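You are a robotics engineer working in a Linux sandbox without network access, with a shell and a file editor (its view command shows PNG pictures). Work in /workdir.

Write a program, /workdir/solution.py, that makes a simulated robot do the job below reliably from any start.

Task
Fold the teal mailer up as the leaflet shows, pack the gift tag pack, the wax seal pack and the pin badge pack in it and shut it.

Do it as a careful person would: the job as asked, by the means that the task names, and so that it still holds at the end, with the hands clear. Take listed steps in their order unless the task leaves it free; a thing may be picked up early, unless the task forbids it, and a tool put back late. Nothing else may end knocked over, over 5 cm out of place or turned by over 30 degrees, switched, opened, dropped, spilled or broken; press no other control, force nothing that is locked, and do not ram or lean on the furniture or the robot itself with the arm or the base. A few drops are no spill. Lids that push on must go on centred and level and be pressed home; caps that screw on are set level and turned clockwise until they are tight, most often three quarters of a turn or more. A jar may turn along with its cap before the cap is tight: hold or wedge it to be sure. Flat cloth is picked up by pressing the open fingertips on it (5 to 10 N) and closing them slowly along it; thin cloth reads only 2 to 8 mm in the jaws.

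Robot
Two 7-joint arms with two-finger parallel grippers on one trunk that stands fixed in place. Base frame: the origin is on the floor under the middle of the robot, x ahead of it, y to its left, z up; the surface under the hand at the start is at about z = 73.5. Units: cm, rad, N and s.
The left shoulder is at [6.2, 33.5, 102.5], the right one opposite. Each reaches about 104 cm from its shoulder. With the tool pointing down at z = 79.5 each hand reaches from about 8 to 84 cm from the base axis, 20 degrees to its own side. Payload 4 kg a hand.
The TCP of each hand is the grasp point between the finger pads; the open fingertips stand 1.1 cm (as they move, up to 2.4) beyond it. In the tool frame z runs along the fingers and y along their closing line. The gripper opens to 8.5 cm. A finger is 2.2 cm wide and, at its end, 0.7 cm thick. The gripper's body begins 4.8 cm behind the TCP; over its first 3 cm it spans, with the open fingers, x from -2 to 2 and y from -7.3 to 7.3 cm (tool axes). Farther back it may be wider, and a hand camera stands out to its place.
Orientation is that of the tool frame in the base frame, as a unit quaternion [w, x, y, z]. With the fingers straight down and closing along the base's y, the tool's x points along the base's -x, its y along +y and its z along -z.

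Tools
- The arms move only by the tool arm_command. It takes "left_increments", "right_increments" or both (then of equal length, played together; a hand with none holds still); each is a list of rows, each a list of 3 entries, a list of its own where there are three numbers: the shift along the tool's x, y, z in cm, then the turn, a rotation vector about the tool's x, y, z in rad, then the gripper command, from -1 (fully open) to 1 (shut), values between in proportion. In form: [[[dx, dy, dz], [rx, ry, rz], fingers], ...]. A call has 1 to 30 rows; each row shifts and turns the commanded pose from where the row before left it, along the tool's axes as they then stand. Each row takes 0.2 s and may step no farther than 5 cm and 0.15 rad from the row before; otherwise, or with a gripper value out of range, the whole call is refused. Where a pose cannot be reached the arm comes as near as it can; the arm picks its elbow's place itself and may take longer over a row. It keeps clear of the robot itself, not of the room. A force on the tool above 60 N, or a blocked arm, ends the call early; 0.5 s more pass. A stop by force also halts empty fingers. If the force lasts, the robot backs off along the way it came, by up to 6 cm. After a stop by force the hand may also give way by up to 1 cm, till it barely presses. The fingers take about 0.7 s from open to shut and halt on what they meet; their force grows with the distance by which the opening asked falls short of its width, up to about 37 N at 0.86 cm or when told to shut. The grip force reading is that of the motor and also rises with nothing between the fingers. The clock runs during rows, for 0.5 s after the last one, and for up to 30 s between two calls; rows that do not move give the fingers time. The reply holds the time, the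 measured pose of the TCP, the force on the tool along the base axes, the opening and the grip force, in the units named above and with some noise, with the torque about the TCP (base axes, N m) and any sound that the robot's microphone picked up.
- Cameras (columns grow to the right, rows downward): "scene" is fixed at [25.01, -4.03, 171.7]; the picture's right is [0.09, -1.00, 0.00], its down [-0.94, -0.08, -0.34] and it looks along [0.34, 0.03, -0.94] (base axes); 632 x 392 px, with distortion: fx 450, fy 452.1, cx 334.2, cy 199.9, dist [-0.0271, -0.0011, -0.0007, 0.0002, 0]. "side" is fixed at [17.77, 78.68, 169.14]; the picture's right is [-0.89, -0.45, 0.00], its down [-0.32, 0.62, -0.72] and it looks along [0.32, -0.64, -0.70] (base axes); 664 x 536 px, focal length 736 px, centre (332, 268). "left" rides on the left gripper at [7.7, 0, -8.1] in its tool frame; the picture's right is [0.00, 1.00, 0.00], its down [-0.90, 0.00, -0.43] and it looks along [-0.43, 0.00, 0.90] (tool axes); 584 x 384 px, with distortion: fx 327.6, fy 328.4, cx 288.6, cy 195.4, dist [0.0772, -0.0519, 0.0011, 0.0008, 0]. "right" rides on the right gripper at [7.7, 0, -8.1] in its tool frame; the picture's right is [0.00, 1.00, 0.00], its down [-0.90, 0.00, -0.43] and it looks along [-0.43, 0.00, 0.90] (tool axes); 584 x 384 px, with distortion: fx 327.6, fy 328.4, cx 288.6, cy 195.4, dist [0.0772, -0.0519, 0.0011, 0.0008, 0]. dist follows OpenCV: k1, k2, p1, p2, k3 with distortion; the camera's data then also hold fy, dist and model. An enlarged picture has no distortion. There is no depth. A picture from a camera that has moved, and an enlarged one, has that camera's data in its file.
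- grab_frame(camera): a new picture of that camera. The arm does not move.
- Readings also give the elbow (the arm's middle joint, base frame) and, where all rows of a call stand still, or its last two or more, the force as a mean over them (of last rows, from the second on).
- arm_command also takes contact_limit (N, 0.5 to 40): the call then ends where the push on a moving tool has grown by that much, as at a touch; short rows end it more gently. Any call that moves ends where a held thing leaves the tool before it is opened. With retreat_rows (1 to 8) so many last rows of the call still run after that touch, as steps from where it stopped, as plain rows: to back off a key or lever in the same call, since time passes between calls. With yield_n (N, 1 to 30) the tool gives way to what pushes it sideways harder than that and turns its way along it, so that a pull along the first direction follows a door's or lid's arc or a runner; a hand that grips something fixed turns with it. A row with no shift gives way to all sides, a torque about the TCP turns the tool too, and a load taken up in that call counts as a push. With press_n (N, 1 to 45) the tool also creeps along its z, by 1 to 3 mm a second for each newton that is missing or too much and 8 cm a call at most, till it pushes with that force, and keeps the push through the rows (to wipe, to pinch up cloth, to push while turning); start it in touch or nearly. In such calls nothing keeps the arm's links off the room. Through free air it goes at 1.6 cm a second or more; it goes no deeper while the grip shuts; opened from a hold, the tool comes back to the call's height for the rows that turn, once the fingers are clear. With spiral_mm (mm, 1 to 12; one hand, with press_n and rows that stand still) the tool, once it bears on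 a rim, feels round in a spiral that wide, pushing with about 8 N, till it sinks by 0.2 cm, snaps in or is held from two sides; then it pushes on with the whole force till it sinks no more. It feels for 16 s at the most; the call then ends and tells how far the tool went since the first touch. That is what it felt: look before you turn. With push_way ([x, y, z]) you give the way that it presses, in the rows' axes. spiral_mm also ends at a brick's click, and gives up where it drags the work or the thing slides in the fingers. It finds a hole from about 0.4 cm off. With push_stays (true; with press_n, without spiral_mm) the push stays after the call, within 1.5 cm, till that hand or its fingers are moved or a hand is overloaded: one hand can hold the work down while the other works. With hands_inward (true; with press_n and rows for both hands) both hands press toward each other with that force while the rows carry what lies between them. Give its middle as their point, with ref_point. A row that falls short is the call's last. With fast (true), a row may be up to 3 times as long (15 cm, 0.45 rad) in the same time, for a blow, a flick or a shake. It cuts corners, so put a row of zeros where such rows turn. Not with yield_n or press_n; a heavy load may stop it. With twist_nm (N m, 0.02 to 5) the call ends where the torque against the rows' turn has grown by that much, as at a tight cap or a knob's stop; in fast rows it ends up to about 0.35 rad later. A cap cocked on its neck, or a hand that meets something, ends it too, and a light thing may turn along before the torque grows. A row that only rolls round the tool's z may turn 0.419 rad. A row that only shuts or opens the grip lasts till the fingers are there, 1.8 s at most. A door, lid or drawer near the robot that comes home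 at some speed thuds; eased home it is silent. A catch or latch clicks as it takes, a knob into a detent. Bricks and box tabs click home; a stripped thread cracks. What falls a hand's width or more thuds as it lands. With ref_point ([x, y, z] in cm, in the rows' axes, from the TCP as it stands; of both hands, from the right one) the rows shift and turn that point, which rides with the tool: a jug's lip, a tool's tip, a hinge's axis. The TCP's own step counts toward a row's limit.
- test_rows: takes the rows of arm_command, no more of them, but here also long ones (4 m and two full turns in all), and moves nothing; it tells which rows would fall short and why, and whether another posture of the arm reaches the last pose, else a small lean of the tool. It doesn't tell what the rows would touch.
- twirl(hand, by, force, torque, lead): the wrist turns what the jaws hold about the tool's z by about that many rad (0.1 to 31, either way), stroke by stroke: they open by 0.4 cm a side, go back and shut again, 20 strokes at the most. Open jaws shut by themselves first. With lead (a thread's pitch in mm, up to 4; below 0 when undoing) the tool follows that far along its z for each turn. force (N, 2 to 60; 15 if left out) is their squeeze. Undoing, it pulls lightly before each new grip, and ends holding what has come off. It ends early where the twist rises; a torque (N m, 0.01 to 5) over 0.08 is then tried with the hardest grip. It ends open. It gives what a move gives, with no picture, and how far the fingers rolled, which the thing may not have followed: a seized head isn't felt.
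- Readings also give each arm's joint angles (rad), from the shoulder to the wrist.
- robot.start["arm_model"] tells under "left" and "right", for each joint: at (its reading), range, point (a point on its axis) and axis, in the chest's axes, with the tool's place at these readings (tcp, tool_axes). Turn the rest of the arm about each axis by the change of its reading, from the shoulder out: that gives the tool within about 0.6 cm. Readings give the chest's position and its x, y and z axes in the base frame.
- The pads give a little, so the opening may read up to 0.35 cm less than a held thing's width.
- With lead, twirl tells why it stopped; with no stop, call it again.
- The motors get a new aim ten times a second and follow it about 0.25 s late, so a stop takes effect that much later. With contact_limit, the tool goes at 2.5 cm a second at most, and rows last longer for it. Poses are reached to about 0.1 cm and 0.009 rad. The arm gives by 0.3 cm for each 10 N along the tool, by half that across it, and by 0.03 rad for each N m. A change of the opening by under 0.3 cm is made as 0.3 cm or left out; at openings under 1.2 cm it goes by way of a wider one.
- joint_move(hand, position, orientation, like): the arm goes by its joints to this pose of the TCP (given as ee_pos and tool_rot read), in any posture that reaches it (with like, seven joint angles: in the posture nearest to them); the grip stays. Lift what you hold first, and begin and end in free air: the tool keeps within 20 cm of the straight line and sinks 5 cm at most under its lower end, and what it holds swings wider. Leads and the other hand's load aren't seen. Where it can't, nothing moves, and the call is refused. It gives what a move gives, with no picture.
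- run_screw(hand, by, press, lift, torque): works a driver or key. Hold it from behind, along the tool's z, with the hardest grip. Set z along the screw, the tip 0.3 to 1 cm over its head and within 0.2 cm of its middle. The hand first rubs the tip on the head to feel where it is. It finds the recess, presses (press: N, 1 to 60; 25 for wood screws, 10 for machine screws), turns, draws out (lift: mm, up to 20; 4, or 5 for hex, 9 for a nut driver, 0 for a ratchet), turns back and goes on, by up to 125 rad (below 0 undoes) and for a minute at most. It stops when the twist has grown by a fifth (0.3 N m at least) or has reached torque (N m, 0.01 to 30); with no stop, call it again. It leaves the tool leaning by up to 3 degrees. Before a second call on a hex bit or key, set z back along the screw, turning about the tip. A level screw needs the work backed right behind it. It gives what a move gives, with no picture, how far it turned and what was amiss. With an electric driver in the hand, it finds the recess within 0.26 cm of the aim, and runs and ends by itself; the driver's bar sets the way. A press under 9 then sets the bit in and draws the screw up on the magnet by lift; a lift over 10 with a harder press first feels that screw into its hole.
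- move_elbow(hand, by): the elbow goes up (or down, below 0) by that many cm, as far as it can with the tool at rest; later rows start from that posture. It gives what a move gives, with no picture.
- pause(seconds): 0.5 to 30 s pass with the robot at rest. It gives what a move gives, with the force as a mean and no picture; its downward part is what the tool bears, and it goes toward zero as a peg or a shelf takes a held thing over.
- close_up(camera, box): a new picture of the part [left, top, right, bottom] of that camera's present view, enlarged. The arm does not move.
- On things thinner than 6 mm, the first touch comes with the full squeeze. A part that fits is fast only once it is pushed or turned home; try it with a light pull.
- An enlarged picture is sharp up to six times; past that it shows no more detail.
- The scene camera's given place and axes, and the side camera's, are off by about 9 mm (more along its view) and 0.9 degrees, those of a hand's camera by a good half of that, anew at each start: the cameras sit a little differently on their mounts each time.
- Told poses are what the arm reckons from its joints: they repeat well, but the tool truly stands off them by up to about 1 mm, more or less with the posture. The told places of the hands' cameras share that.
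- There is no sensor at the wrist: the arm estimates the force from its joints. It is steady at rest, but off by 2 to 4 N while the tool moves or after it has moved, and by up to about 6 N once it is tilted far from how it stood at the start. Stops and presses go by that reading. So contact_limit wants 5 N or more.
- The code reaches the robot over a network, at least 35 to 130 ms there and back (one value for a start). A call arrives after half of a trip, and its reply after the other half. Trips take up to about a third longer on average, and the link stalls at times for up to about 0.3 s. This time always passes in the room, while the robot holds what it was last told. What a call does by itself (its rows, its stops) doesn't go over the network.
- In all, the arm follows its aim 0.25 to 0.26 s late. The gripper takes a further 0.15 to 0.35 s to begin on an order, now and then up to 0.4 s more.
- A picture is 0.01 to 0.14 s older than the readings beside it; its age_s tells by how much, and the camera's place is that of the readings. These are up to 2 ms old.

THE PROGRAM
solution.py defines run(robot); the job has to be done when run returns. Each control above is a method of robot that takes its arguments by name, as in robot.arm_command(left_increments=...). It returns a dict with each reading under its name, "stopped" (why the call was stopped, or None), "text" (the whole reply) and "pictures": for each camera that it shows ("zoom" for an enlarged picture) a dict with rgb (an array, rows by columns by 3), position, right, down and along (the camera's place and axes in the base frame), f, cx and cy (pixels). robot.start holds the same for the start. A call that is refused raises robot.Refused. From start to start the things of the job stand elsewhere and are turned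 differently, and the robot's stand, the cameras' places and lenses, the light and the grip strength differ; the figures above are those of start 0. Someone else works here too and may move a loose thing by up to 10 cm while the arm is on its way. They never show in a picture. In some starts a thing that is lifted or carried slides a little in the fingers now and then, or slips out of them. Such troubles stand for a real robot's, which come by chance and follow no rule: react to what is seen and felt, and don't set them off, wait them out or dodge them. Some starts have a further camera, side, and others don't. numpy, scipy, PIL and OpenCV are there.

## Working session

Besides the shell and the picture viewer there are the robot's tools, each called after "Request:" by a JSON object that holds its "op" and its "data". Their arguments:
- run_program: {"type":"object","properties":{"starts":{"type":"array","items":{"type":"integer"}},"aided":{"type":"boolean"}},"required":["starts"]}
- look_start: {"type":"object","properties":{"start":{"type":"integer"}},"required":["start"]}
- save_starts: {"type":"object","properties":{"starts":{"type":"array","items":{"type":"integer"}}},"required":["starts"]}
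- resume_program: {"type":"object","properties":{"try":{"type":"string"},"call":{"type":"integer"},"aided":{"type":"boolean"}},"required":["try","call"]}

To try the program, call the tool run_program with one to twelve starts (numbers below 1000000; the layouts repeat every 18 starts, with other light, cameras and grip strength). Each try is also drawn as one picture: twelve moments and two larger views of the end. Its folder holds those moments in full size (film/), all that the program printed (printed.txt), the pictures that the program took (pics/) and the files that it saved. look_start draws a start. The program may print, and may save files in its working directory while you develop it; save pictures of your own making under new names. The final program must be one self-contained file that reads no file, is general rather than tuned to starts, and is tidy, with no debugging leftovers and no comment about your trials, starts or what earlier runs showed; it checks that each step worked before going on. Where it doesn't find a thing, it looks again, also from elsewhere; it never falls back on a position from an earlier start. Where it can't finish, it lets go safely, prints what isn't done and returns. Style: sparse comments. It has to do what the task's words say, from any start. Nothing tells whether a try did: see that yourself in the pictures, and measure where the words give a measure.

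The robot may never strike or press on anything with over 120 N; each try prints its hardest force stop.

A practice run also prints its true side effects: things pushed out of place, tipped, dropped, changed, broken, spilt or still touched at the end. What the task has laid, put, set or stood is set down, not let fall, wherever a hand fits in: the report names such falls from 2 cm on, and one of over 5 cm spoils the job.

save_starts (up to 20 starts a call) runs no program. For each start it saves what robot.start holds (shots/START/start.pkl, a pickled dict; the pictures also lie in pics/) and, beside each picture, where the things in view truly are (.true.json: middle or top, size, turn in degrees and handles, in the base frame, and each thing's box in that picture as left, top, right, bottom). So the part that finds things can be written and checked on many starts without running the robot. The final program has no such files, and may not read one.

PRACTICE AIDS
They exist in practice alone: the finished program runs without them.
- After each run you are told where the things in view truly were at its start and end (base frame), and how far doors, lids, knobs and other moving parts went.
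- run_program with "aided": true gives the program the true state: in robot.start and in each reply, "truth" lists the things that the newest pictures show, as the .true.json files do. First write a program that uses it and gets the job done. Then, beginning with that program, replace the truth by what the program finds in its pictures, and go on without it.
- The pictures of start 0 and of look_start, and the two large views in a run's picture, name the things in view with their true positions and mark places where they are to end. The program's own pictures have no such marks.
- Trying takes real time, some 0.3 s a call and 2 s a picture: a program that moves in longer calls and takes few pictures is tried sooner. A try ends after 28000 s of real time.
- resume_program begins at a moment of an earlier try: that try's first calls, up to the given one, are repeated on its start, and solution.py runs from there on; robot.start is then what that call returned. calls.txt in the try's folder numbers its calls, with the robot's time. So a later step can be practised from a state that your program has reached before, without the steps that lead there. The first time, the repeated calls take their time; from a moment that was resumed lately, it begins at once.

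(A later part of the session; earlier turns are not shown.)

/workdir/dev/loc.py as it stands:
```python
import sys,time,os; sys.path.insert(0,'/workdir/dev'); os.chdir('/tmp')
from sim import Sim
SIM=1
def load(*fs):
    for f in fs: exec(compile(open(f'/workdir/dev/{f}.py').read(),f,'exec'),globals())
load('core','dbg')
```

```bash
cd /workdir && cat dev/sim.py && cat dev/arm.py && cat dev/t7.py && cat old/dbg0.py && cat S C L && ls runs runs/021*
```

```text
"""My own stand-in for the robot and the mailer, for designing motions."""
import numpy as np, mujoco, cv2, copy, pickle
from scipy.spatial.transform import Rotation as Rot
A=np.array
Z0=73.5
def mir(p): return [(x,-y) for x,y in p]
def fx(p): return [(-x,y) for x,y in p]
EAR=[(6.22,9.0),(6.22,14.0),(6.6,14.4),(10.4,14.4),(11.7,12.0),(11.92,9.0)]
WING=[(12.4,8.2),(12.45,9.0),(12.85,10.0),(13.55,11.0),(14.7,12.0),(16.15,13.0),(17.1,13.55),(20.85,13.55),(22.8,8.2)]
def rect(x0,x1,y0,y1): return [(x0,y0),(x1,y0),(x1,y1),(x0,y1)]
PAN={'base':(None,None,None,[rect(-5.9,5.9,-9.33,9.33)],0)}
PAN['front wall']=('base',(-5.9,0),(0,1,0),[rect(-12.12,-5.9,-9,9)],18)
PAN['back wall']=('base',(5.9,0),(0,-1,0),[rect(5.9,12.21,-9,9)],18)
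PAN['lid']=('back wall',(12.21,0),(0,-1,0),[rect(12.21,23.5,-8.2,8.2)],16.4)
t=[(23.5,7.72),(26.8,7.72),(28,7.4),(28.8,6.6),(29.1,5.4)]
PAN['tuck flap']=('lid',(23.5,0),(0,-1,0),[t+mir(t)[::-1]],15.4)
for n,s in(('left',1),('right',-1)):
    m=(lambda p:p) if s>0 else mir
    ax=(s,0,0)
    PAN[n+' front ear']=('front wall',(-9.12,9*s),ax,[m(fx(EAR))],5.7)
    PAN[n+' back ear']=('back wall',(9.12,9*s),ax,[m(EAR)],5.7)
    PAN[n+' lid wing']=('lid',(17.77,8.2*s),ax,[m(WING)],10.4)
    PAN[n+' outer wall']=('base',(0,9.33*s),ax,[m([(-5.85,9.33),(-6,10),(-6,15.62),(6,15.62),(6,10),(5.85,9.33)])],11.8)
    PAN[n+' wall top']=(n+' outer wall',(0,15.62*s),ax,[m(rect(-5.58,5.58,15.62,16.31))],11.2)
    PAN[n+' inner wall']=(n+' wall top',(0,16.31*s),ax,[m([(-5.55,16.31),(-5.28,22.27),(5.28,22.27),(5.55,16.31)])],11.2)
PACKS={'gift tag pack':(8.8,5.2),'wax seal pack':(7,4.8),'pin badge pack':(7.8,4.4)}
def V(a): return ' '.join(f'{x/100:.6f}' for x in np.ravel(a))
def build(box,packs,mu_f,mu_c,mu_t,kk,edge):
    meshes=[]
    def mesh(pts):
        meshes.append(f'<mesh name="m{len(meshes)}" vertex="{V(pts)}"/>'); return f'm{len(meshes)-1}'
    def body(n):
        par,piv,ax,polys,L=PAN[n]; piv=A(piv or (0,0))
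        if par is None:
            s=f'<body name="{n}" pos="{V([box[0],box[1],Z0+.15])}" euler="0 0 {np.radians(box[2])}"><freejoint name="base"/>'
        else:
            pp=A(PAN[par][1] or (0,0)); k=kk*L*0.573
            s=f'<body name="{n}" pos="{V([*(piv-pp),0])}"><joint name="{n}" axis="{ax[0]} {ax[1]} 0" range="-2.0 2.97" stiffness="{k}" damping="{k*0.02}" armature="2e-5" frictionloss="{k*0.065}" solreflimit="0.004 1" solreffriction="0.004 1" solimpfriction=".999 .999 .001"/>'
        for p in polys:
            q=A(p)-piv; pts=[(x,y,z) for x,y in q for z in(-.15,.15)]
            s+=f'<geom type="mesh" mesh="{mesh(pts)}" density="170" friction="{mu_c}" rgba=".25 .6 .58 1"/>'
        if 'inner' in n:
            sg=1 if 'left' in n else -1
            s+=f'<site name="{n}" pos="{V([0,sg*6.1,0])}"/>'
            for x in(-3,3): s+=f'<geom type="box" pos="{V([x,sg*6.03,0])}" size="{V([1.05,.09,.15])}" density="170" friction="{mu_c}" rgba="1 1 1 1"/>'
        if par is None:
            for nn,sg in(('left',1),('right',-1)): s+=f'<site name="{nn} slot" pos="{V([0,sg*8.64,.19])}"/>'
        for c in PAN:
            if PAN[c][0]==n: s+=body(c)
        return s+'</body>'
    def hand(h):
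        G='class="g"'
        s=f'<body name="{h}" pos="0 {1 if h=="left" else -1} 2" gravcomp="1"><freejoint name="{h}"/><inertial pos="0 0 0" mass="2" diaginertia=".02 .02 .02"/>'
        s+=f'<geom {G} type="mesh" mesh="{mesh([(x,y*k,z) for x in(-1.25,1.25) for k in(1,-1) for y,z in((1.5,-4.9),(4.3,-8.3),(3.75,-10.5))])}"/>'
        s+=f'<geom {G} type="cylinder" pos="{V([0,0,-12.6])}" size="{V([3.75,2.6])}"/>'
        s+=f'<geom {G} type="cylinder" pos="{V([0,0,-24])}" size="{V([4.3,9])}" rgba=".8 .8 .8 1"/>'
        s+=f'<geom {G} type="box" pos="{V([5.3,0,-16.5])}" size="{V([2.2,4.6,1.8])}" rgba=".8 .8 .8 1"/>'
        s+=f'<geom {G} type="box" pos="{V([-4.3,0,-10.4])}" size="{V([1.2,1.8,2.1])}"/>'
        s+=f'<geom {G} type="box" pos="{V([8.5,0,-9.8])}" euler="0 -0.445 0" size="{V([1.8,1.8,1.7])}"/>'
        for i in(0,1):
            f=f'{h}{i}'; I='<inertial pos="0 0 0" mass=".01" diaginertia="1e-5 1e-5 1e-5"/>'
            def cap(a,b,w,r):
                d=A(b)-a; n=A([-d[1],d[0]])/np.linalg.norm(d); e=d/np.linalg.norm(d)
                P=[A(a)+r*n,A(a)-r*n,A(b)+r*n,A(b)-r*n,A(a)-.8*r*e+.5*r*n,A(a)-.8*r*e-.5*r*n,A(b)+.8*r*e+.5*r*n,A(b)+.8*r*e-.5*r*n]
                return f'<geom {G} type="mesh" mesh="{mesh([(x,*p) for p in P for x in(-w,w)])}"/>'
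            s+=f'<body euler="0 0 {i*np.pi}" gravcomp="1"><body name="{f}s" pos="{V([0,1.32,-7.77])}" gravcomp="1"><joint name="{f}s" class="f"/>{I}{cap((0,0),(3.7,4.4),1.7,.6)}'
            s+=f'<body name="{f}f" pos="{V([0,3.7,4.4])}" gravcomp="1"><joint name="{f}f" class="f"/>{I}'
            pad=[(x*k,y,z) for k in(1,-1) for y in(-.75,-.1) for x,z in((1.1,.7),(1.1,4.1),(.98,4.36),(.72,4.47))]
            s+=f'<geom {G} name="{f}pad" type="mesh" mesh="{mesh(pad)}" friction="{mu_f}" rgba=".55 .55 .55 1"/>'
            fo=[(x,y,z) for x in(-.7,.7) for y,z in((-.1,3.82),(.3,3.82),(.52,3.35),(2.35,-.4),(2.2,-1.1),(1.6,-1.2),(-.5,-.2),(-.5,.4))]
            s+=f'<geom {G} type="mesh" mesh="{mesh(fo)}"/></body></body>'
            s+=f'<body name="{f}d" pos="{V([0,3.06,-8.37])}" gravcomp="1"><joint name="{f}d" class="f"/>{I}{cap((0,0),(3.15,-.41),.5,.6)}{cap((3.15,-.41),(3.76,4.35),1.3,.55)}</body></body>'
        return s+'</body>'
    wb=body('base')+hand('left')+hand('right')
    col={'g':'.95 .5 .7','w':'.8 .15 .15','p':'.9 .8 .1'}
    for n,(x,y,a) in packs.items():
        wb+=f'<body name="{n}" pos="{V([x,y,Z0+.8])}" euler="0 0 {np.radians(a)}"><freejoint name="{n}"/><geom type="box" size="{V([PACKS[n][0]/2,PACKS[n][1]/2,.8])}" mass=".03" friction="{mu_c}" rgba="{col[n[0]]} 1"/></body>'
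    eq=''.join(f'<joint joint1="{h}{i}{k}" joint2="{h}0s" polycoef="0 {c} 0 0 0" solref=".004 1" solimp=".99 .999 .001"/>' for h in('left','right') for i,k,c in((0,'f',-1),(0,'d',1),(1,'s',1),(1,'f',-1),(1,'d',1)))
    eq+=''.join(f'<connect name="{n} latch" site1="{n} inner wall" site2="{n} slot" active="false" solref=".01 1"/>' for n in('left','right'))
    return f'''<mujoco><compiler angle="radian"/><option timestep="0.002" integrator="implicitfast" cone="elliptic" impratio="10" noslip_iterations="4"><flag multiccd="enable"/></option>
<default><geom solref="0.004 1" solimp=".98 .995 .001" contype="1" conaffinity="7"/><default class="g"><geom priority="1" friction=".6" rgba=".2 .2 .2 1" contype="2" conaffinity="1" mass="0"/></default><default class="f"><joint axis="1 0 0" armature=".002" damping=".02"/></default></default>
<asset>{''.join(meshes)}</asset><worldbody><geom name="table" type="box" pos="{edge/100+.5} 0 {Z0/100-.015}" size=".5 .8 .015" friction="{mu_t}" rgba=".87 .73 .5 1"/>{wb}</worldbody><equality>{eq}</equality></mujoco>'''
def w2q(w): return np.arctan2(3.7,4.4)-np.arcsin(np.clip((3.7-(8.54-w)/2)/5.749,-1,1))
def q2w(q): return 8.54-2*(3.7-5.749*np.sin(np.arctan2(3.7,4.4)-q))
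H=('left','right')
class Refused(Exception): pass
class Sim:
    Refused=Refused
    def __init__(s,box=(54,0,0),packs={},mu_f=1.,mu_c=.4,mu_t=.3,kk=.017,edge=30.,frac=.58,seed=0,err=0.):
        s.args=(box,packs,mu_f,mu_c,mu_t,kk,edge)
        s.m=m=mujoco.MjModel.from_xml_string(build(*s.args)); s.d=d=mujoco.MjData(m); s.frac=frac
        s.rng=np.random.default_rng(seed); s.off={h:s.rng.normal(0,err,3) for h in H}
        s.J=[n for n in PAN if PAN[n][0]]; s.ja=A([m.joint(n).qposadr[0] for n in s.J])
        s.lo=np.zeros(len(s.J)); s.peak=np.zeros(len(s.J))
        s.cmd={};s.aim={};s.w={};s.wa={};s.F={};s.stay={h:None for h in H}; s.hist=[]; s.maxF=0; s.frames=[]; s.every=None; s.sounds=[]; s.trace=[]
        for h,y in(('left',20),('right',-25)):
            s.cmd[h]=[A([50.,y,103]),np.diag([-1.,1,-1])]; s.aim[h]=copy.deepcopy(s.cmd[h]); s.w[h]=s.wa[h]=8.5; s.F[h]=np.zeros(3)
            a=m.joint(h).qposadr[0]; d.qpos[a:a+7]=[*s.cmd[h][0]/100,0,0,1,0]
        s.wq={h:[8.5]*12 for h in H}
        s.ix={h:(m.body(h).id,m.joint(h).qposadr[0],m.joint(h).dofadr[0],m.joint(h+'0s').qposadr[0],m.joint(h+'0s').dofadr[0]) for h in H}
        mujoco.mj_forward(m,d); s.tick(5); s.start=s.reply()
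    def pose(s,h):
        b=s.ix[h][0]; return s.d.xpos[b]*100-s.off[h],s.d.xmat[b].reshape(3,3).copy()
    def tick(s,n=1):
        m,d=s.m,s.d
        for _ in range(n):   # 20 ms
            tq={}
            for h in H:
                c,a=s.cmd[h],s.aim[h]
                if s.stay[h]: s.creep(h,*s.stay[h])
                a[0]=a[0]+(c[0]-a[0])*.14; a[1]=a[1]@Rot.from_rotvec(Rot.from_matrix(a[1].T@c[1]).as_rotvec()*.14).as_matrix()
                s.wq[h].append(s.w[h]); w=s.wq[h].pop(0); s.wa[h]+=np.clip(w-s.wa[h],-.25,.25)
                q=np.zeros(4); mujoco.mju_mat2Quat(q,a[1].ravel()); tq[h]=((a[0]+s.off[h])/100,q,w2q(s.wa[h]-(.3 if s.wa[h]<.05 else 0)),np.clip(q2w(d.qpos[s.ix[h][3]])-w,0,.86))
            e=np.zeros(3)
            for k in range(10):
                for h in H:
                    b,qa,da,ga,gd=s.ix[h]; p,q,g,short=tq[h]
                    dp=p-d.qpos[qa:qa+3]; z=s.aim[h][1][:,2]
                    F=5500*dp-2200*z*(z@dp); d.qfrc_applied[da:da+3]=F-170*d.qvel[da:da+3]
                    mujoco.mju_subQuat(e,q,d.qpos[qa+3:qa+7]); d.qfrc_applied[da+3:da+6]=33*e-1.4*d.qvel[da+3:da+6]
                    lim=(18+22*short)*.11
                    d.qfrc_applied[gd]=min(max(200*(g-d.qpos[ga])-1.5*d.qvel[gd],-lim),lim)
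                mujoco.mj_step(m,d)
            mujoco.mj_rnePostConstraint(m,d)
            for h in H:
                b=s.ix[h][0]; f=d.cfrc_ext[b:b+9,3:].sum(0); s.F[h]+=(f-s.F[h])*.3; s.maxF=max(s.maxF,np.linalg.norm(s.F[h]))
            q=d.qpos[s.ja]; r=m.qpos_spring[s.ja]; y=np.radians(14.5)
            s.peak=np.maximum(s.peak,q)
            s.lo=np.minimum(s.lo,q); up=s.frac*(q-y); r=np.where(q-r>y,np.maximum(r,np.minimum(up,q-y)),r)
            top=s.frac*np.maximum(s.peak-y,0); r=np.where(r-q>y,np.minimum(r,np.maximum(top-s.frac*(top-q-y),q+y)),r)
            m.qpos_spring[s.ja]=r
            for n in H:
                i=m.equality(n+' latch').id
                if not d.eq_active[i]:
                    v=d.body('base').xmat.reshape(3,3).T@(d.site(n+' inner wall').xpos-d.site(n+' slot').xpos)*100
                    if abs(v[1])<.15 and v[2]<.1: d.eq_active[i]=1; s.sounds.append('click, click')
            if s.every and d.time>=s.nxt: s.nxt=d.time+s.every; s.frames.append((d.time,d.qpos.copy()))
            if round(d.time*50)%10==0: s.trace.append((d.time,{h:(*s.pose(h),s.width(h)) for h in H}))
    def film(s,every): s.every=every; s.nxt=0; s.frames=[]
    def creep(s,h,n,way):
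        s.cmd[h][0]=s.cmd[h][0]+way*np.clip((n+s.F[h]@way)*.15,-2,2)*.02
    def width(s,h): return q2w(s.d.qpos[s.ix[h][3]])
    def ang(s): return {n:round(float(np.degrees(s.d.qpos[a])),1) for n,a in zip(s.J,s.ja)}
    def truth(s):
        out=[]
        for n in ['base']+list(s.args[1]):
            b=s.d.body(n); M=b.xmat.reshape(3,3); yaw=np.degrees(np.arctan2(M[1,0],M[0,0]))
            out.append(dict(name='teal mailer' if n=='base' else n,centre=np.round(b.xpos*100,1).tolist(),yaw=round(yaw-(90 if n=='base' else 0),0),tilt=round(np.degrees(np.arccos(min(M[2,2],1)))),size=PACKS.get(n)))
        for n,a in s.ang().items(): out.append(dict(name='teal mailer '+n,now=a,pivot=np.round(s.d.body(n).xpos*100,1).tolist()))
        return out
    def reply(s,stopped=None):
        r=dict(stopped=stopped,t=round(s.d.time,1),pictures={},truth=s.truth(),text=' '.join(s.sounds),heard=' '.join(s.sounds)); s.sounds=[]
        for h in H:
            p,M=s.pose(h); q=Rot.from_matrix(M).as_quat()
            r.update({h+'_ee_pos':np.round(p,2).tolist(),h+'_tool_rot':[q[3],*q[:3]],h+'_force':np.round(s.F[h],1).tolist(),h+'_width':round(max(s.width(h),0),2),h+'_gripper_force':0})
        return r
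    def arm_command(s,left_increments=None,right_increments=None,contact_limit=None,press_n=None,push_stays=False,push_way=None,**k):
        R={h:r for h,r in zip(H,(left_increments,right_increments)) if r}; n=len(next(iter(R.values())))
        assert n<=30 and all(len(r)==n for r in R.values())
        for h,rows in R.items():
            s.stay[h]=None
            for r in rows:
                if np.linalg.norm(r[0])>5.001 or (np.linalg.norm(r[1])>.1501 and (np.hypot(*r[1][:2])>1e-4 or abs(r[1][2])>.419)): raise Refused(f'row too long {r}')
        F0={h:s.F[h].copy() for h in R}; way={h:s.cmd[h][1]@A(push_way or [0,0,1.]) for h in R}; stop=None
        for i in range(n):
            N=10 if not contact_limit else int(max(10,max(np.linalg.norm(R[h][i][0]) for h in R)/2.5*50))
            st={h:(s.cmd[h][1]@A(R[h][i][0])/N,Rot.from_rotvec(A(R[h][i][1])/N).as_matrix()) for h in R}
            for h in R: s.w[h]=(1-R[h][i][2])*4.25
            for j in range(N):
                for h in R:
                    s.cmd[h]=[s.cmd[h][0]+st[h][0],s.cmd[h][1]@st[h][1]]
                    if press_n: s.creep(h,press_n,way[h])
                s.tick()
                for h in R:
                    if np.linalg.norm(s.F[h])>60: stop='force above 60 N'
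                    if contact_limit and np.linalg.norm(s.F[h]-F0[h])>contact_limit: stop='the force on the tool changed by as much as was asked'
                if stop: break
            if stop:
                for h in R: s.cmd[h]=list(s.pose(h))
                break
        if press_n and not stop:
            for h in R: s.stay[h]=(press_n,way[h])
        s.tick(25)
        if not push_stays:
            for h in R: s.stay[h]=None
        r=s.reply(stop); s.tick(4); return r
    def joint_move(s,hand,position,orientation,like=None):
        p0,M0=s.cmd[hand]; q=orientation; M=Rot.from_quat([*q[1:],q[0]]).as_matrix(); rv=Rot.from_matrix(M0.T@M).as_rotvec(); s.stay[hand]=None
        for f in np.linspace(0,1,100): s.cmd[hand]=[p0+(A(position)-p0)*f,M0@Rot.from_rotvec(rv*f).as_matrix()]; s.tick()
        s.tick(25); return s.reply()
    def pause(s,seconds): s.tick(int(seconds*50)); return s.reply()
    def grab_frame(s,camera): return dict(pictures={camera:dict(rgb=np.zeros((4,4,3),'u1'))},truth=s.truth())
    def close_up(s,camera,box): return s.grab_frame('zoom')
    def arms(s,t0=0):
        from arm import Arm
        ar=s.__dict__.setdefault('_ar',{h:Arm(h) for h in H}); worst={h:[0,0,9,0,0] for h in H}; dmin=(99,0)
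        for t,P in s.trace:
            L={}
            for h in H:
                e,a,w,J=ar[h].to(*P[h][:2]); q=ar[h].q; W=worst[h]; L[h]=J[3],J[5],P[h][0]-P[h][1][:,2]*8
                if t<t0: continue
                if e+a/5>W[0]: W[0:2]=e+a/5,t
                W[2]=min(W[2],q[5]); W[3]=max(W[3],abs(q[6])); W[4]=max(W[4],q[3])
            f=np.linspace(0,1,8)[:,None]; X={h:np.vstack([L[h][i]+f*(L[h][i+1]-L[h][i]) for i in(0,1)]) for h in H}
            if t>=t0: dmin=min(dmin,(np.linalg.norm(X['left'][:,None]-X['right'],axis=2).min(),t))
        s.trace=[]
        return ' '.join(f'{h[0]}: short {w[0]:.1f}@{w[1]:.1f} q6min {w[2]:.2f} q7max {w[3]:.2f} q4max {w[4]:.2f};' for h,w in worst.items())+f' arm gap {dmin[0]:.1f}@{dmin[1]:.1f}'
    def save(s,f):
        d=s.d; pickle.dump(({k:v for k,v in s.__dict__.items() if k not in('m','d','frames')},d.time,d.qpos.copy(),d.qvel.copy(),d.eq_active.copy(),s.m.qpos_spring.copy()),open(f,'wb'))
    @staticmethod
    def load(f):
        k,t,q,v,e,r=pickle.load(open(f,'rb')); s=Sim(*k['args']); s.__dict__.update(k); s.d.time=t; s.d.qpos[:]=q; s.d.qvel[:]=v; s.d.eq_active[:]=e; s.m.qpos_spring[:]=r
        mujoco.mj_forward(s.m,s.d); s.maxF=0; s.start=s.reply(); return s
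    def faces(s):
        if hasattr(s,'_fc'): return s._fc
        from scipy.spatial import ConvexHull
        m=s.m; out=[]
        for g in range(1,m.ngeom):
            z=m.geom_size[g]
            if m.geom_type[g]==7: i=m.geom_dataid[g]; v=m.mesh_vert[m.mesh_vertadr[i]:m.mesh_vertadr[i]+m.mesh_vertnum[i]].astype(float)
            elif m.geom_type[g]==6: v=A([(a,b,c) for a in(-1,1) for b in(-1,1) for c in(-1,1)])*z
            else: v=A([(z[0]*np.cos(a),z[0]*np.sin(a),c*z[1]) for a in np.arange(12)*np.pi/6 for c in(-1,1)])
            h=ConvexHull(v); fs=[]
            for e in np.unique(np.round(h.equations,4),axis=0):
                P=v[abs(v@e[:3]+e[3])<1.2e-4]
                if len(P)>2: fs.append((e[:3],P))
            out.append((g,fs))
        s._fc=out; return out
    def render(s,eye,at,f=700,size=(400,300),qpos=None,up=(0,0,1)):
        m=s.m; d=s.d
        if qpos is not None: d=mujoco.MjData(m); d.qpos[:]=qpos; mujoco.mj_kinematics(m,d)
        eye=A(eye,float); z=A(at)-eye; z/=np.linalg.norm(z); x=np.cross(z,up); x/=np.linalg.norm(x); C=A([x,np.cross(z,x),z]); W,Hh=size
        im=np.zeros((Hh,W,3),'u1'); im[:]=(222,190,135); zb=np.zeros((Hh,W),'f4'); L=A([-.35,.45,.82])
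        e=s.args[6]; a,b=[((A([e,y,Z0])-eye)@C.T) for y in(-30,30)]
        if min(a[2],b[2])>1: cv2.line(im,*[tuple(np.round(v[:2]/v[2]*f+(W/2,Hh/2)).astype(int).tolist()) for v in(a,b)],(90,60,30))
        for g,fs in s.faces():
            M=d.geom_xmat[g].reshape(3,3); o=d.geom_xpos[g]*100
            for n,P in fs:
                nw=M@n; Q=(P@M.T*100+o-eye)@C.T; nc=C@nw; k=nc@Q[0]
                if k>=0 or Q[:,2].min()<1: continue
                uv=Q[:,:2]/Q[:,2:]*f+(W/2,Hh/2); a=np.maximum(np.floor(uv.min(0)).astype(int),0); b=np.minimum(np.ceil(uv.max(0)).astype(int)+1,size)
                if (b<=a).any(): continue
                mk=np.zeros((b[1]-a[1],b[0]-a[0]),'u1'); hull=cv2.convexHull(np.round((uv-a)*16).astype('i4'))
                cv2.fillConvexPoly(mk,hull,2,8,4); cv2.polylines(mk,[hull],True,1,1,8,4)
                iz=(nc[0]*(np.arange(a[0],b[0])-W/2)[None]/f+nc[1]*(np.arange(a[1],b[1])-Hh/2)[:,None]/f+nc[2])/k
                iz=np.clip(iz,1/Q[:,2].max(),1/Q[:,2].min()); Zb=zb[a[1]:b[1],a[0]:b[0]]; w=(mk>0)&(iz>Zb); Zb[w]=iz[w]
                c=m.geom_rgba[g,:3]*255*(.72+.38*(nw@L)); im[a[1]:b[1],a[0]:b[0]][w]=np.clip(c[None]*np.where(mk[w]==1,.65,1)[:,None],0,255)
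        return im
    def sheet(s,name,views=((-45,-25,35),),n=12,cols=4,t0=0,t1=1e9,f=620,at=(0,0,6),size=(400,300)):
        fr=[x for x in s.frames if t0<=x[0]<=t1]; fr=[fr[i] for i in np.unique(np.linspace(0,len(fr)-1,n).astype(int))]; ims=[]
        b=s.args[0]; M=Rot.from_euler('z',b[2],degrees=True).as_matrix(); o=A([b[0],b[1],Z0])
        for t,q in fr:
            for v in views:
                im=s.render(o+M@(A(v)+at),o+M@A(at),f,size,q); cv2.putText(im,f'{t:.1f}',(3,14),0,.5,(200,0,0)); ims.append(im)
        while len(ims)%cols: ims.append(ims[0]*0)
        cv2.imwrite(name,np.vstack([np.hstack(ims[i:i+cols]) for i in range(0,len(ims),cols)])[...,::-1])
    def touches(s,t0,t1,hand=None):
        m=s.m; d=mujoco.MjData(m); last=None
        for t,q in s.frames:
            if not t0<=t<=t1: continue
            d.qpos[:]=q; mujoco.mj_kinematics(m,d); mujoco.mj_collision(m,d); S=set()
            for c in d.contact:
                g=sorted(c.geom,key=lambda g:m.geom_contype[g]); 
                if m.geom_contype[g[1]]!=2: continue
                b=m.body(m.geom_bodyid[g[1]]); k=g[1]-b.geomadr[0]; n=b.name
                if hand and not n.startswith(hand): continue
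                part=n[0]+':'+(['palm','cyl','arm','mount','rear','cam'][k] if n in H else {'f':['pad','foll'][k%2],'s':'inner','d':'outer'}[n[-1]]+n[-2])
                S.add(part+'-'+(''.join(w[0] for w in m.body(m.geom_bodyid[g[0]]).name.split()) or 'T'))
            if S!=last: print(f'{t:.1f}',*sorted(S),end=' | '); last=S
        print()
import numpy as np,pickle
from scipy.spatial.transform import Rotation as Rot
A=np.array
_S=pickle.load(open('/workdir/shots/0/start.pkl','rb')); CH=A([0,0,102.5])
def rod(a,t):
    K=A([[0,-a[2],a[1]],[a[2],0,-a[0]],[-a[1],a[0],0]]); return np.eye(3)+np.sin(t)*K+(1-np.cos(t))*K@K
class Arm:
    def __init__(s,h):
        m=_S['arm_model'][h]; s.h=h; s.at=A(m['at']); s.rg=A(m['range']); s.P=A(m['point'])+CH; s.ax=A(m['axis']); s.ax/=np.linalg.norm(s.ax,axis=1)[:,None]
        s.tcp=A(m['tcp'])+CH; s.M=Rot.from_matrix(A(m['tool_axes']).T).as_matrix(); s.q=s.at.copy()
    def fk(s,q):
        R=np.eye(3); t=np.zeros(3); P=[];X=[]
        for i in range(7):
            P.append(R@s.P[i]+t); X.append(R@s.ax[i]); r=rod(s.ax[i],q[i]-s.at[i]); t=t+R@(s.P[i]-r@s.P[i]); R=R@r
        return R@s.tcp+t,R@s.M,A(P),A(X)
    def ik(s,p,M,q=None,n=30,null=1.):
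        q=(s.q if q is None else q).copy(); mid=s.rg.mean(1); hw=(s.rg[:,1]-s.rg[:,0])/2
        for it in range(n):
            c,R,P,X=s.fk(q); e=np.r_[(p-c)/20,Rot.from_matrix(M@R.T).as_rotvec()]
            J=np.vstack([np.cross(X,c-P).T/20,X.T]); Ji=J.T@np.linalg.inv(J@J.T+1e-3*np.eye(6))
            u=(q-mid)/hw; g=-np.sign(u)*np.maximum(abs(u)-.75,0)*2
            ge=np.cross(X,P[3]-P)[:,2]*(np.arange(7)<3)/150
            N=np.eye(7)-np.linalg.pinv(J)@J
            dq=Ji@e+(N@(g+ge)*.3*null if it<n-3 else 0); q=np.clip(q+dq*min(1,.3/abs(dq).max()),s.rg[:,0],s.rg[:,1])
        c,R,P,X=s.fk(q); return q,np.linalg.norm(p-c),np.degrees(np.linalg.norm(Rot.from_matrix(M@R.T).as_rotvec())),P
    def to(s,p,M,step=4):
        c,R,_,_=s.fk(s.q); rv=Rot.from_matrix(R.T@M).as_rotvec(); k=int(max(np.linalg.norm(p-c)/step,np.linalg.norm(rv)/.15))+1; worst=0
        for j in range(1,k+1):
            s.q,e,a,P=s.ik(c+(p-c)*j/k,R@Rot.from_rotvec(rv*j/k).as_matrix(),n=8); worst=max(worst,e)
        return e,a,worst,P
if __name__=='__main__':
    np.set_printoptions(precision=2,suppress=True)
    exec(open('/workdir/dev/lib0.py').read().split('import builtins')[0]); exec(open('/workdir/dev/e.py').read())
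    a=Arm('left'); print(a.fk(A([-0.119, 1.023, -0.695, 1.604, 0.307, 0.541, 2.646]))[0],a.to(A([55.07,5.7,75.96]),mat([0.001, 0.009, 0.976, -0.216]))[:3],a.q)
    a=Arm('right'); print(a.to(A([54.63, -9.99, 79.08]),DOWN)[:3],a.q,'real [0.045, 0.962, -0.737, 1.473, 0.716, 0.993, 2.15]')
    for bx,by in((43,0),(48,-8),(54.5,0),(54.5,-8),(54.5,5)):
        B=Box(bx,by,0); a=Arm('left'); p,M,_=side(B,'back',1,80,6.3,6,30,0); a.to(p+[0,5,15],DOWN); a.to(p+[0,5,15],rx(-60)@DOWN); a.to(p+[0,5,15],M)
        for th in(80,40,130):
            e,an,w,P=a.to(*side(B,'back',1,th,6.3,6,30,0)[:2]); print(bx,by,th,f'{e:.1f} {an:.1f} {w:.1f}',a.q,'el',P[3].round(),'wr',P[5].round())
exec(open('/workdir/dev/loc.py').read()); load('f1','f2','f3','e','e2','e3')
s=Sim.load('/tmp/c.pkl'); s.film(.1); R=Tap(s); H=Hands(R); t=s.d.time; H.cmd[RIGHT]=H.here(RIGHT,width=0); B=hinge_frame(R); packs(R,H,B); lids(R,H,hinge_frame(R)); s.save('/tmp/d.pkl')
closing(R,H); print(s.arms(t),s.maxF); s.touches(t,t+50)
import builtins, pickle
np.set_printoptions(precision=2, suppress=True, linewidth=200)
REAL = 'SIM' not in globals()
if REAL:
    _log = open('log.txt', 'w')
    def print(*a, **k):
        builtins.print(*a, **k, file=_log); _log.flush()
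class Tap:
    def __init__(s, r):
        s.r = r; s.start = r.start; s.Refused = r.Refused; s.th = {}; s.n = 0; s.take(r.start); s.all = open('calls_full.txt', 'w')
    def take(s, r):
        s.now = {t['name'].replace('teal mailer ', ''): t for t in r.get('truth', [])}; s.th.update(s.now)
    def __getattr__(s, k):
        def f(**a):
            r = getattr(s.r, k)(**a); s.take(r); s.n += 1
            if REAL:
                s.all.write(f"#{s.n} {k} {r['text']}\n"); s.all.flush()
                extra = [l for l in r['text'].split('\n') if l.strip() and l.split(':')[0] not in r and not l.startswith(('picture', 'truth'))]
                if extra and k not in ('grab_frame', 'close_up', 'test_rows'): print(f'  #{s.n}', ' '.join(extra)[:260])
            elif r.get('text'): print('  ', r['text'])
            return r
        return f
def short(k): return ''.join(w[0] for w in k.split()) if ' ' in k else k
def show(H, tag, hs=()):
    R = H.robot; m = R.now.get('teal mailer')
    o = f"{tag} #{R.n} t={H.last['t']} " + (f"box {m['centre']} {(m['yaw']+270)%360-180:.0f} t{m['tilt']:.0f} " if m else '')
    o += ' '.join(f"{short(k)}={t['now']:.0f}" for k, t in sorted(R.now.items()) if 'now' in t and abs(t['now']) > 1.5)
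    for s in hs:
        e = H.off(s, H.cmd[s]); o += f" |{HAND[s][0]} e{e[0]:.2f},{e[1]:.1f} F{H.force(s).round(0)} w{H.width(s)}"
        if REAL: o += f" q{A(H.last[HAND[s]+'_joint angles'])}"
    print(o)
def truebox(R):
    m = R.th['teal mailer']; return Frame([*m['centre'][:2], 73.5], (m['yaw'] + 270) % 360 - 180)
def snap(R, cam, name=None):
    p = R.grab_frame(camera=cam)['pictures'][cam]
    if name and REAL:
        cv2.imwrite(name + '.png', p['rgb'][..., ::-1]); pickle.dump((p, R.now), open(name + '.pkl', 'wb'))
    return p
#!/bin/bash
# S run start [width]: compact log
sed -E 's/ q\[[^]]*\]//g; s/, 73\.[678]\]/]/; s/ t0 / /; s/ +/ /g; s/\. / /g; s/\.\]/]/g; /joints allow/d' /workdir/runs/$1_start$2/log.txt | cut -c1-${3:-150}
#!/bin/bash
sed -E 's/ q\[[^]]*\]//g; s/, 73\.[678]\]/]/; s/ t0 / /; s/ +/ /g; s/\. / /g; s/\.\]/]/g; /joints allow/d' | sed -E "s/ ($1)=-?[0-9]+//g" | cut -c1-${2:-200}
#!/bin/bash
date; d=$(ls -d /workdir/runs/*/ | tail -1); echo $d; cat $d/log.txt
runs:
002_start0
003_start0
004_start0
005_start0
006_start0
007_start0
008_start0
009_start0
010_start0
011_start0
012_start18
012_start21
012_start28
013_start21
013_start28
014_start21
015_start3
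015_start9
016_start15
016_start9
017_start8
017_start9
018_start8
018_start9
019_start9
020_start9
021_start9

runs/021_start9:
calls.txt
calls_full.txt
curled1_left.pkl
curled1_left.png
curled1_right.pkl
curled1_right.png
curled1_scene.pkl
curled1_scene.png
far0.pkl
far0.png
far1.pkl
far1.png
film
film.png
held0.pkl
held0.png
held1.pkl
held1.png
held2.pkl
held2.png
locked-1_left.pkl
locked-1_left.png
locked-1_right.pkl
locked-1_right.png
locked-1_scene.pkl
locked-1_scene.png
locked1_left.pkl
locked1_left.png
locked1_right.pkl
locked1_right.png
locked1_scene.pkl
locked1_scene.png
log.txt
over0.pkl
over0.png
over1.pkl
over1.png
over2.pkl
over2.png
packed0.pkl
packed0.png
packed1.pkl
packed1.png
packed2.pkl
packed2.png
pics
printed.txt
shut_left.pkl
shut_left.png
shut_right.pkl
shut_right.png
shut_scene.pkl
shut_scene.png
solution.py
tuck_left.pkl
tuck_left.png
tuck_right.pkl
tuck_right.png
tuck_scene.pkl
tuck_scene.png
wings_left.pkl
wings_left.png
wings_right.pkl
wings_right.png
wings_scene.pkl
wings_scene.png
```

```bash
cd /workdir && ./S 021 9 220; echo; grep -h "^stopped\|stopped in row" runs/0*/calls_full.txt | sed -E 's/[0-9]+(\.[0-9]+)?/N/g' | cut -c1-260 | sort | uniq -c; echo; sed -n 1,40p runs/021_start9/calls_full.txt | cut -c1-250; grep -h "stopped" runs/0*/log.txt runs/0*/printed.txt | sed -E 's/[0-9]+(\.[0-9]+)?/N/g' | cut -c1-200 | sort | uniq -c | head -20
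```

```text
lid held #4 t=153.8 box [51.2, -5.2] -1 bw=81 lbe=90 lfe=90 riw=8 row=44 rwt=36 |l e0.05,0.3 F[-2 1 -0] w0.29
upright #5 t=155.1 box [51.2, -5.2] -1 bw=86 lbe=90 lfe=90 lid=-4 riw=8 row=44 rwt=36 |l e0.74,0.5 F[ 2 -1 11] w0.32
up #7 t=159.9 box [51.2, -5.2] -1 bw=87 lbe=90 lid=-4 rbe=89 rfe=91 riw=11 row=74 rwt=50 |l e0.72,0.6 F[ 2 -1 10] w0.32 |r e0.11,0.1 F[-0 0 0] w8.44
(8, 7.8) #8 t=161.1 box [51.2, -5.2] -1 bw=87 lbe=90 lid=-4 rbe=89 rfe=91 riw=14 row=77 rwt=63 |r e0.18,0.3 F[-1 1 1] w5.69
(6.4, 7.6) #9 t=162.8 box [51.2, -5.2] -1 fw=83 lbe=90 lid=-4 rbe=89 rfe=91 riw=14 row=89 rwt=61 |r e0.14,0.1 F[-0 0 0] w5.4
(5.2, 7.2) #10 t=163.7 box [51.2, -5.2] -1 bw=87 fw=83 lid=-4 rbe=90 rfe=91 riw=15 row=90 rwt=68 |r e0.12,0.2 F[1 0 2] w5.4
(5.1, 5.8) #11 t=164.7 box [51.2, -5.2] -1 bw=87 fw=84 lid=-4 rbe=90 rfe=90 riw=20 row=90 rwt=84 |r e0.16,0.4 F[0 1 2] w5.04
(5.5, 4.0, 8, 4.1) #12 t=166.1 box [51.2, -5.2] -1 bw=87 fw=84 lid=-4 rbe=90 rfe=90 riw=42 row=90 rwt=90 |r e0.13,0.1 F[0 2 1] w4.16
(6.1, 2.3, -3, 3.7) #13 t=167.2 box [51.2, -5.2] -1 bw=87 fw=84 lid=-4 rbe=90 rfe=90 riw=62 row=90 rwt=92 |r e0.07,0.2 F[-1 1 0] w3.76
(7.0, 2.25, -8, 3.05) #14 t=168.2 box [51.2, -5.3] -1 bw=87 fw=85 lid=-4 rbe=89 rfe=89 riw=71 row=89 rwt=92 |r e0.10,0.1 F[-0 2 -1] w3.11
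(7.8, 2.3, -8, 2.25) #15 t=169.7 box [51.2, -5.5] 0 bw=86 fw=84 lid=-4 rbe=89 rfe=89 riw=80 row=89 rwt=86 |r e0.21,0.7 F[0 4 0] w2.52
(8.3, 2.35, -8, 1.7) #16 t=171.5 box [51.2, -5.6] 0 bw=86 fw=83 lid=-4 rbe=91 rfe=91 riw=104 row=90 rwt=70 |r e0.21,0.7 F[0 3 3] w1.8
z2.4 0 #17 t=172.5 box [51.1, -5.6] 0 bw=86 fw=83 lid=-4 rbe=90 rfe=90 riw=105 row=90 rwt=75 |r e0.13,0.4 F[0 3 1] w1.37
z1.3 2 #18 t=173.7 box [51.1, -5.6] 0 bw=86 fw=84 lid=-4 rbe=90 rfe=90 riw=101 row=90 rwt=80 |r e0.39,0.5 F[1 2 7] w1.4
open #19 t=175.6 box [51.0, -5.5] -1 fw=88 lbe=90 lid=-4 rbe=90 rfe=90 riw=100 row=90 rwt=80 |l e0.69,0.5 F[-1 -1 11] w0.29 |r e0.10,0.3 F[-1 -0 -0] w8.05
locked #23 t=179.0 box [51.0, -5.4] -1 bw=87 fw=88 rbe=90 rfe=90 riw=100 row=90 rwt=80
gripped #24 t=184.4 box [51.1, -5.4] -1 bw=88 fw=90 lfe=90 rbe=90 rfe=90 riw=100 row=90 rwt=80 |l e0.07,0.2 F[-1 -1 1] w5.0 |r e0.16,0.3 F[ 1 1 -1] w0.29
below #26 t=189.6 box [45.6, -5.5] 11 bw=88 fw=90 lfe=90 rbe=90 rfe=90 riw=100 row=90 rwt=80 |l e0.31,0.5 F[-5 4 7] w0.0 |r e0.11,0.3 F[ 0 0 -0] w0.29
curled #27 t=192.9 box [51.2, -5.7] -2 fw=90 lbe=90 lfe=90 liw=8 low=90 lwt=85 rfe=90 riw=100 row=90 rwt=80 |l e0.17,0.2 F[-1 1 2] w0.0 |r e0.23,0.8 F[ 0 -2 0] w0.32
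curled #31 t=194.1 box [51.1, -5.4] -1 fw=90 lbe=90 liw=2 low=56 lwt=46 rbe=90 rfe=90 riw=100 row=90 rwt=80
up #34 t=200.1 box [51.1, -5.5] -1 fw=90 lbe=90 lfe=90 liw=4 low=75 lwt=57 rfe=90 riw=100 row=90 rwt=80 |l e0.20,0.3 F[-0 -0 -1] w8.44 |r e0.12,0.2 F[-0 0 -1] w0.29
(8, 7.8) #35 t=202.0 box [51.1, -5.5] -1 fw=90 lbe=90 lfe=90 liw=6 low=80 lwt=70 rfe=90 riw=100 row=90 rwt=80 |l e0.10,0.3 F[-1 0 1] w5.69
(6.4, 7.6) #36 t=203.2 box [51.1, -5.5] -1 fw=90 lbe=90 lfe=90 liw=6 low=90 lwt=68 rfe=90 riw=100 row=90 rwt=80 |l e0.09,0.3 F[-1 -0 -1] w5.36
(5.2, 7.2) #37 t=204.1 box [51.1, -5.4] -1 fw=90 lbe=90 lfe=90 liw=7 low=90 lwt=76 rfe=90 riw=100 row=90 rwt=80 |l e0.11,0.2 F[-1 2 0] w5.36
(5.1, 5.8) #38 t=205.1 box [51.1, -5.4] -1 fw=90 lbe=90 lfe=90 liw=9 low=90 lwt=93 rfe=90 riw=100 row=90 rwt=80 |l e0.08,0.3 F[-1 -0 1] w5.0
(5.5, 4.0, 8, 4.1) #39 t=206.4 box [51.1, -5.4] -1 fw=90 lbe=90 lfe=90 liw=27 low=90 lwt=100 rfe=90 riw=100 row=90 rwt=80 |l e0.13,0.6 F[-0 0 2] w4.12
(6.1, 2.3, -3, 3.7) #40 t=207.6 box [51.1, -5.4] -1 fw=90 lbe=90 lfe=90 liw=49 low=90 lwt=99 rbe=90 rfe=90 riw=100 row=90 rwt=80 |l e0.07,0.6 F[2 0 0] w3.76
(7.0, 2.25, -8, 3.05) #41 t=208.6 box [51.1, -5.3] -1 fw=90 lbe=90 lfe=90 liw=58 low=90 lwt=99 rbe=90 rfe=90 riw=100 row=90 rwt=80 |l e0.11,0.6 F[-1 -1 -1] w3.11
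(7.8, 2.3, -8, 2.25) #42 t=210.0 box [51.1, -5.2] -1 fw=90 lbe=90 lfe=90 liw=74 low=90 lwt=88 rbe=90 rfe=90 riw=100 row=90 rwt=80 |l e0.24,0.9 F[-3 -2 -0] w2.68
(8.3, 2.35, -8, 1.7) #43 t=211.0 box [51.1, -5.3] -1 fw=90 lbe=90 lfe=90 liw=92 low=90 lwt=76 rbe=90 rfe=90 riw=100 row=90 rwt=80 |l e0.33,1.7 F[-0 -4 2] w2.12
z2.4 2 #44 t=212.9 box [51.1, -5.4] -1 fw=90 lbe=90 lfe=90 liw=110 low=90 lwt=69 rfe=90 riw=100 row=90 rwt=80 |l e0.20,0.5 F[-2 -2 2] w1.44
z1.3 4 #45 t=214.1 box [51.1, -5.4] -1 fw=90 lbe=90 lfe=90 liw=100 low=90 lwt=80 rbe=90 rfe=90 riw=100 row=90 rwt=80 |l e0.27,0.4 F[-0 0 3] w1.4
open #46 t=216.1 box [51.1, -5.4] -1 fw=90 lbe=90 lfe=90 liw=99 low=90 lwt=80 rfe=90 riw=100 row=90 rwt=80 |l e0.08,0.3 F[-0 0 -2] w8.05 |r e0.09,0.1 F[-0 1 -2] w0.29
locked #50 t=220.6 box [51.1, -5.4] -1 bw=89 fw=90 lbe=90 lfe=90 liw=99 low=90 lwt=80
raked #57 t=233.9 box [51.1, -5.4] -1 bw=89 lbe=90 lfe=90 liw=99 low=90 lwt=80 rwt=80 |l e0.13,0.4 F[-1 -0 -1] w6.08
gift tag pack #62 t=241.4 box [51.1, -5.4] -1 bw=89 lbe=90 lfe=90 liw=99 low=90 lwt=80 rwt=80 |l e0.19,0.3 F[-1 1 -1] w5.17
grip 9.6
stopped in row 5 (left hand): the force on the tool changed by as much as was asked; the commanded pose now lies on the row's line, as far along as the tool got
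set #66 t=249.9 box [51.1, -5.4] -1 bw=89 fw=90 lbe=90 lfe=90 liw=99 low=90 lwt=80 rbe=90 rfe=90 riw=100 row=90 |l e0.00,0.0 F[-0 1 1] w5.17
{'name': 'gift tag pack', 'centre': [51.5, -5.4, 74.6], 'size': [8.8, 5.2, 1.6], 'yaw': -1.0, 'tilt': 0, 'foot_top_z': [73.8, 75.4]}
raked #75 t=265.4 box [51.1, -5.4] -1 lbe=90 lfe=90 liw=99 low=90 lwt=80 rbe=90 rwt=80 |r e0.22,0.1 F[ 0 0 -1] w6.05
pin badge pack #80 t=273.1 box [51.1, -5.4] -1 lfe=90 liw=99 low=90 lwt=80 rbe=90 row=90 rwt=80 |r e0.08,0.3 F[-0 0 -1] w4.36
grip 11.6
stopped in row 5 (right hand): the force on the tool changed by as much as was asked; the commanded pose now lies on the row's line, as far along as the tool got
set #84 t=281.7 box [51.1, -5.4] -1 bw=89 fw=90 lbe=90 liw=99 low=90 lwt=80 rbe=90 riw=100 row=90 rwt=80 |r e0.00,0.0 F[-0 1 0] w4.32
{'name': 'pin badge pack', 'centre': [51.5, -5.4, 76.2], 'size': [7.8, 4.4, 1.6], 'yaw': 179.0, 'tilt': 0, 'foot_top_z': [75.4, 77.0]}
wax seal pack #91 t=293.3 box [51.1, -5.4] -1 lwt=80 rbe=90 riw=100 row=90 rwt=80 |r e0.04,0.4 F[-1 1 -0] w4.75
grip 9.5
None
set #95 t=299.4 box [51.1, -5.4] -1 bw=89 fw=90 lbe=90 liw=99 low=90 lwt=80 rbe=90 riw=100 row=90 rwt=80 |r e0.27,0.1 F[-2 -0 5] w4.75
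{'name': 'wax seal pack', 'centre': [51.3, -5.4, 77.8], 'size': [7.0, 4.8, 1.6], 'yaw': 179.0, 'tilt': 0, 'foot_top_z': [77.0, 78.6]}
lid held #102 t=314.2 box [51.6, -5.2, 74.1] -1 t3 bw=89 fw=90 lbe=90 lfe=90 liw=99 low=90 lwt=80 lid=-4 |l e0.06,0.3 F[-2 -2 0] w0.29
upright #103 t=315.5 box [51.6, -5.3] -1 bw=90 fw=90 lbe=90 lfe=90 liw=99 low=90 lwt=80 |l e0.49,0.8 F[1 0 5] w0.29
tuck #105 t=319.6 box [51.2, -5.3] -4 bw=91 lbe=90 lfe=90 liw=99 llw=2 low=90 lwt=80 rwt=80 tf=102 |l e0.58,1.7 F[-5 -2 4] w0.36 |r e0.27,0.2 F[2 1 4] w0.0
tuck rest #109 t=321.2 box [51.5, -5.4] -1 bw=91 fw=90 lbe=90 lfe=90 liw=99 low=90 lwt=80 tf=50
wing #111 t=327.2 box [51.5, -5.3] -1 bw=90 lbe=90 lwt=80 rbe=90 riw=100 rlw=169 row=90 rwt=80 tf=50 |l e0.47,0.7 F[-1 0 6] w0.32 |r e0.13,0.3 F[-0 0 -3] w0.95
wing #114 t=335.6 box [50.2, -6.7] 11 bw=90 lbe=90 llw=23 lwt=80 rbe=90 riw=99 rlw=172 row=90 rwt=80 tf=50 |l e0.16,0.5 F[-0 4 2] w0.95 |r e0.26,0.7 F[-2 -3 -2] w1.37
wings #118 t=339.0 box [49.5, -6.5] 22 lbe=90 liw=99 llw=9 low=90 lwt=80 rbe=90 riw=99 rlw=102 row=90 rwt=80 |l e0.13,0.6 F[-2 -0 1] w6.44 |r e0.11,0.3 F[ 0 0 -2] w6.41
backstop #119 t=342.6 box [49.2, -6.7] 23 bw=91 lbe=90 lfe=90 liw=99 llw=11 low=90 lwt=80 lid=4 rlw=102 row=90 rwt=80 |l e0.14,0.1 F[-0 -0 1] w0.0 |r e0.11,0.4 F[-0 1 -2] w6.41
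(92, 52) #121 t=346.9 box [49.1, -6.8] 24 bw=91 lbe=90 lfe=90 liw=99 llw=10 low=90 lwt=80 lid=3 rbe=90 rlw=102 tf=50 |r e0.06,0.4 F[-1 -0 -0] w8.44
(82, 70) #122 t=348.6 box [49.1, -6.8] 24 bw=91 lbe=90 lfe=90 liw=99 llw=9 low=90 lwt=80 lid=9 rbe=90 rlw=102 tf=62 |r e0.08,0.4 F[0 0 2] w8.15
(69, 86) #123 t=349.7 box [49.1, -6.8] 24 bw=91 lbe=90 lfe=90 liw=99 llw=9 low=90 lwt=80 lid=21 rbe=90 rlw=102 tf=93 |r e0.21,0.4 F[-1 -2 5] w7.16
(56, 100) #124 t=350.9 box [49.7, -6.4] 22 bw=91 fw=90 lbe=90 lfe=90 liw=99 llw=7 low=90 lwt=80 lid=24 rlw=102 tf=111 |r e0.15,0.4 F[-0 -1 2] w5.36
(44, 111) #125 t=352.1 box [50.1, -6.2] 22 bw=91 fw=90 lbe=90 lfe=90 liw=93 llw=3 low=90 lwt=86 lid=40 rlw=102 tf=115 |r e0.13,0.3 F[ 0 -2 4] w4.36
(33, 116) #126 t=353.3 box [50.4, -6.1] 22 bw=91 fw=90 lbe=90 lfe=90 liw=87 low=90 lwt=93 lid=54 rlw=102 tf=115 |r e0.24,0.2 F[-2 -1 4] w3.96
(23, 113) #127 t=354.8 box [50.4, -6.1] 22 bw=91 fw=90 lbe=90 lfe=90 liw=85 llw=-7 low=90 lwt=95 lid=63 rlw=102 tf=114 |r e0.16,0.2 F[-2 -1 4] w4.32
down #128 t=356.5 box [50.0, -6.4] 23 bw=91 fw=90 lbe=90 lfe=90 liw=85 llw=-22 low=90 lwt=95 lid=83 rlw=102 tf=96 |r e0.20,0.2 F[-1 0 3] w4.61
pressed #129 t=358.2 box [50.0, -6.4] 23 bw=91 fw=89 lbe=90 lfe=90 liw=85 llw=-25 low=90 lwt=95 lid=89 rlw=102 tf=91 |r e0.00,0.0 F[2 0 7] w4.64
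free #130 t=360.2 box [50.0, -6.4] 23 bw=91 fw=89 lbe=90 lfe=90 liw=85 llw=-26 low=90 lwt=95 lid=89 rlw=102 tf=91 |r e0.00,0.0 F[-1 1 -1] w4.55
end #134 t=362.3 box [50.0, -6.4] 23 bw=91 fw=89 lfe=90 liw=85 llw=-26 low=90 lwt=95 lid=89 rlw=102 rwt=80 tf=91

      2 stopped in row N (left hand): the force on the tool changed by as much as was asked; the commanded pose now lies on the row's line, as far along as the tool got
      2 stopped in row N (left hand): the force on the tool passed its limit at N N (the readings are from after the stop); the commanded pose is now the measured one
      2 stopped in row N (left hand): the held thing left the tool; the commanded pose is now the measured one
      2 stopped in row N (right hand): the force on the tool changed by as much as was asked; the commanded pose now lies on the row's line, as far along as the tool got
      5 stopped in row N (right hand): the force on the tool passed its limit at N N (the readings are from after the stop); the commanded pose is now the measured one
      6 stopped in row N (right hand): the held thing left the tool; the commanded pose is now the measured one

#1 grab_frame taken
#2 arm_command t: 149.8
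left_ee_pos: [48.7, 15.07, 92.91]
left_tool_rot: [-0.302, -0.634, 0.647, -0.297]
left_force: [-2.2, -1.9, -0.6]
left_torque: [0.27, -0.07, 0.26]
left_width: 5.04
left_gripper_force: 0.1
left_joint angles: [-0.695, 0.808, -0.89, 1.84, -0.407, 0.77, 1.88]
left_elbow: [28.62, 52.9, 131.88]
right_ee_pos: [50.86, -30.22, 87.35]
right_tool_rot: [-0.252, 0.665, 0.655, 0.254]
right_force: [0.2, 0.8, -2.0]
right_torque: [-0.08, -0.02, -0.16]
right_width: 0.0
right_gripper_force: 23.4
right_joint angles: [-0.698, 0.787, -0.504, 1.703, -0.424, 0.983, 2.128]
right_elbow: [28.3, -52.49, 132.39]
left joints allow a turn about the tool's z of: [2.618, -5.585]
right joints allow a turn about the tool's z of: [5.76, -2.269]
chest position: [-0.01, 0.01, 102.47]
chest axes: [[1.0, 0.0, 0.0], [0.0, 1.0, 0.0], [0.0, 0.0, 1.0]]
#3 arm_command t: 151.2
left_ee_pos: [60.35, 11.99, 93.79]
left_tool_rot: [0.402, 0.628, -0.594, 0.303]
left_force: [-1.6, 0.0, 0.2]
left_torque: [0.25, 0.02, 0.22]
left_width: 7.07
left_gripper_force: 0.2
left_joint angles: [-0.49, 1.068, -0.817, 1.323, -0.407, 1.079, 1.707]
left_elbow: [38.0, 50.89, 123.21]
right_ee_pos: [50.81, -30.3, 87.36]
right_tool_rot: [-0.252, 0.665, 0.655, 0.254]
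right_force: [-0.8, 0.5, -1.6]
right_torque: [-0.12, -0.07, -0.27]
right_width: 0.0
right_gripper_force: 24.1
right_joint angles: [-0.702, 0.785, -0.504, 1.705, -0.424, 0.984, 2.129]
right_elbow: [28.19, -52.5, 132.4]
left joints allow a turn about the tool's z of: [2.269, -5.236]
      1 STOP stopped in row N (left hand): the force on the tool changed by as much as was asked; the commanded pose now lies on the row's line, as far along as the tool got
      1 STOP stopped in row N (right hand): the force on the tool changed by as much as was asked; the commanded pose now lies on the row's line, as far along as the tool got
      1 STOP stopped in row N (right hand): the held thing left the tool; the comma
      2 stopped in row N (left hand): the force on the tool changed by as much as was asked; the commanded pose now lies on the row's line, as far along as the tool got
      3 stopped in row N (right hand): the force on the tool changed by as much as was asked; the commanded pose now lies on the row's line, as far along as the tool got
      1 {'stopped': None, 't': N, 'left_ee_pos': [N, N, N], 'left_tool_rot': [N, N, N, -N], 'left_force': [-N, N, N], 'left_mean force': [-N, N, N], 'left_still pressing with': N, 'left_torque': [-N, -N, N], 
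```

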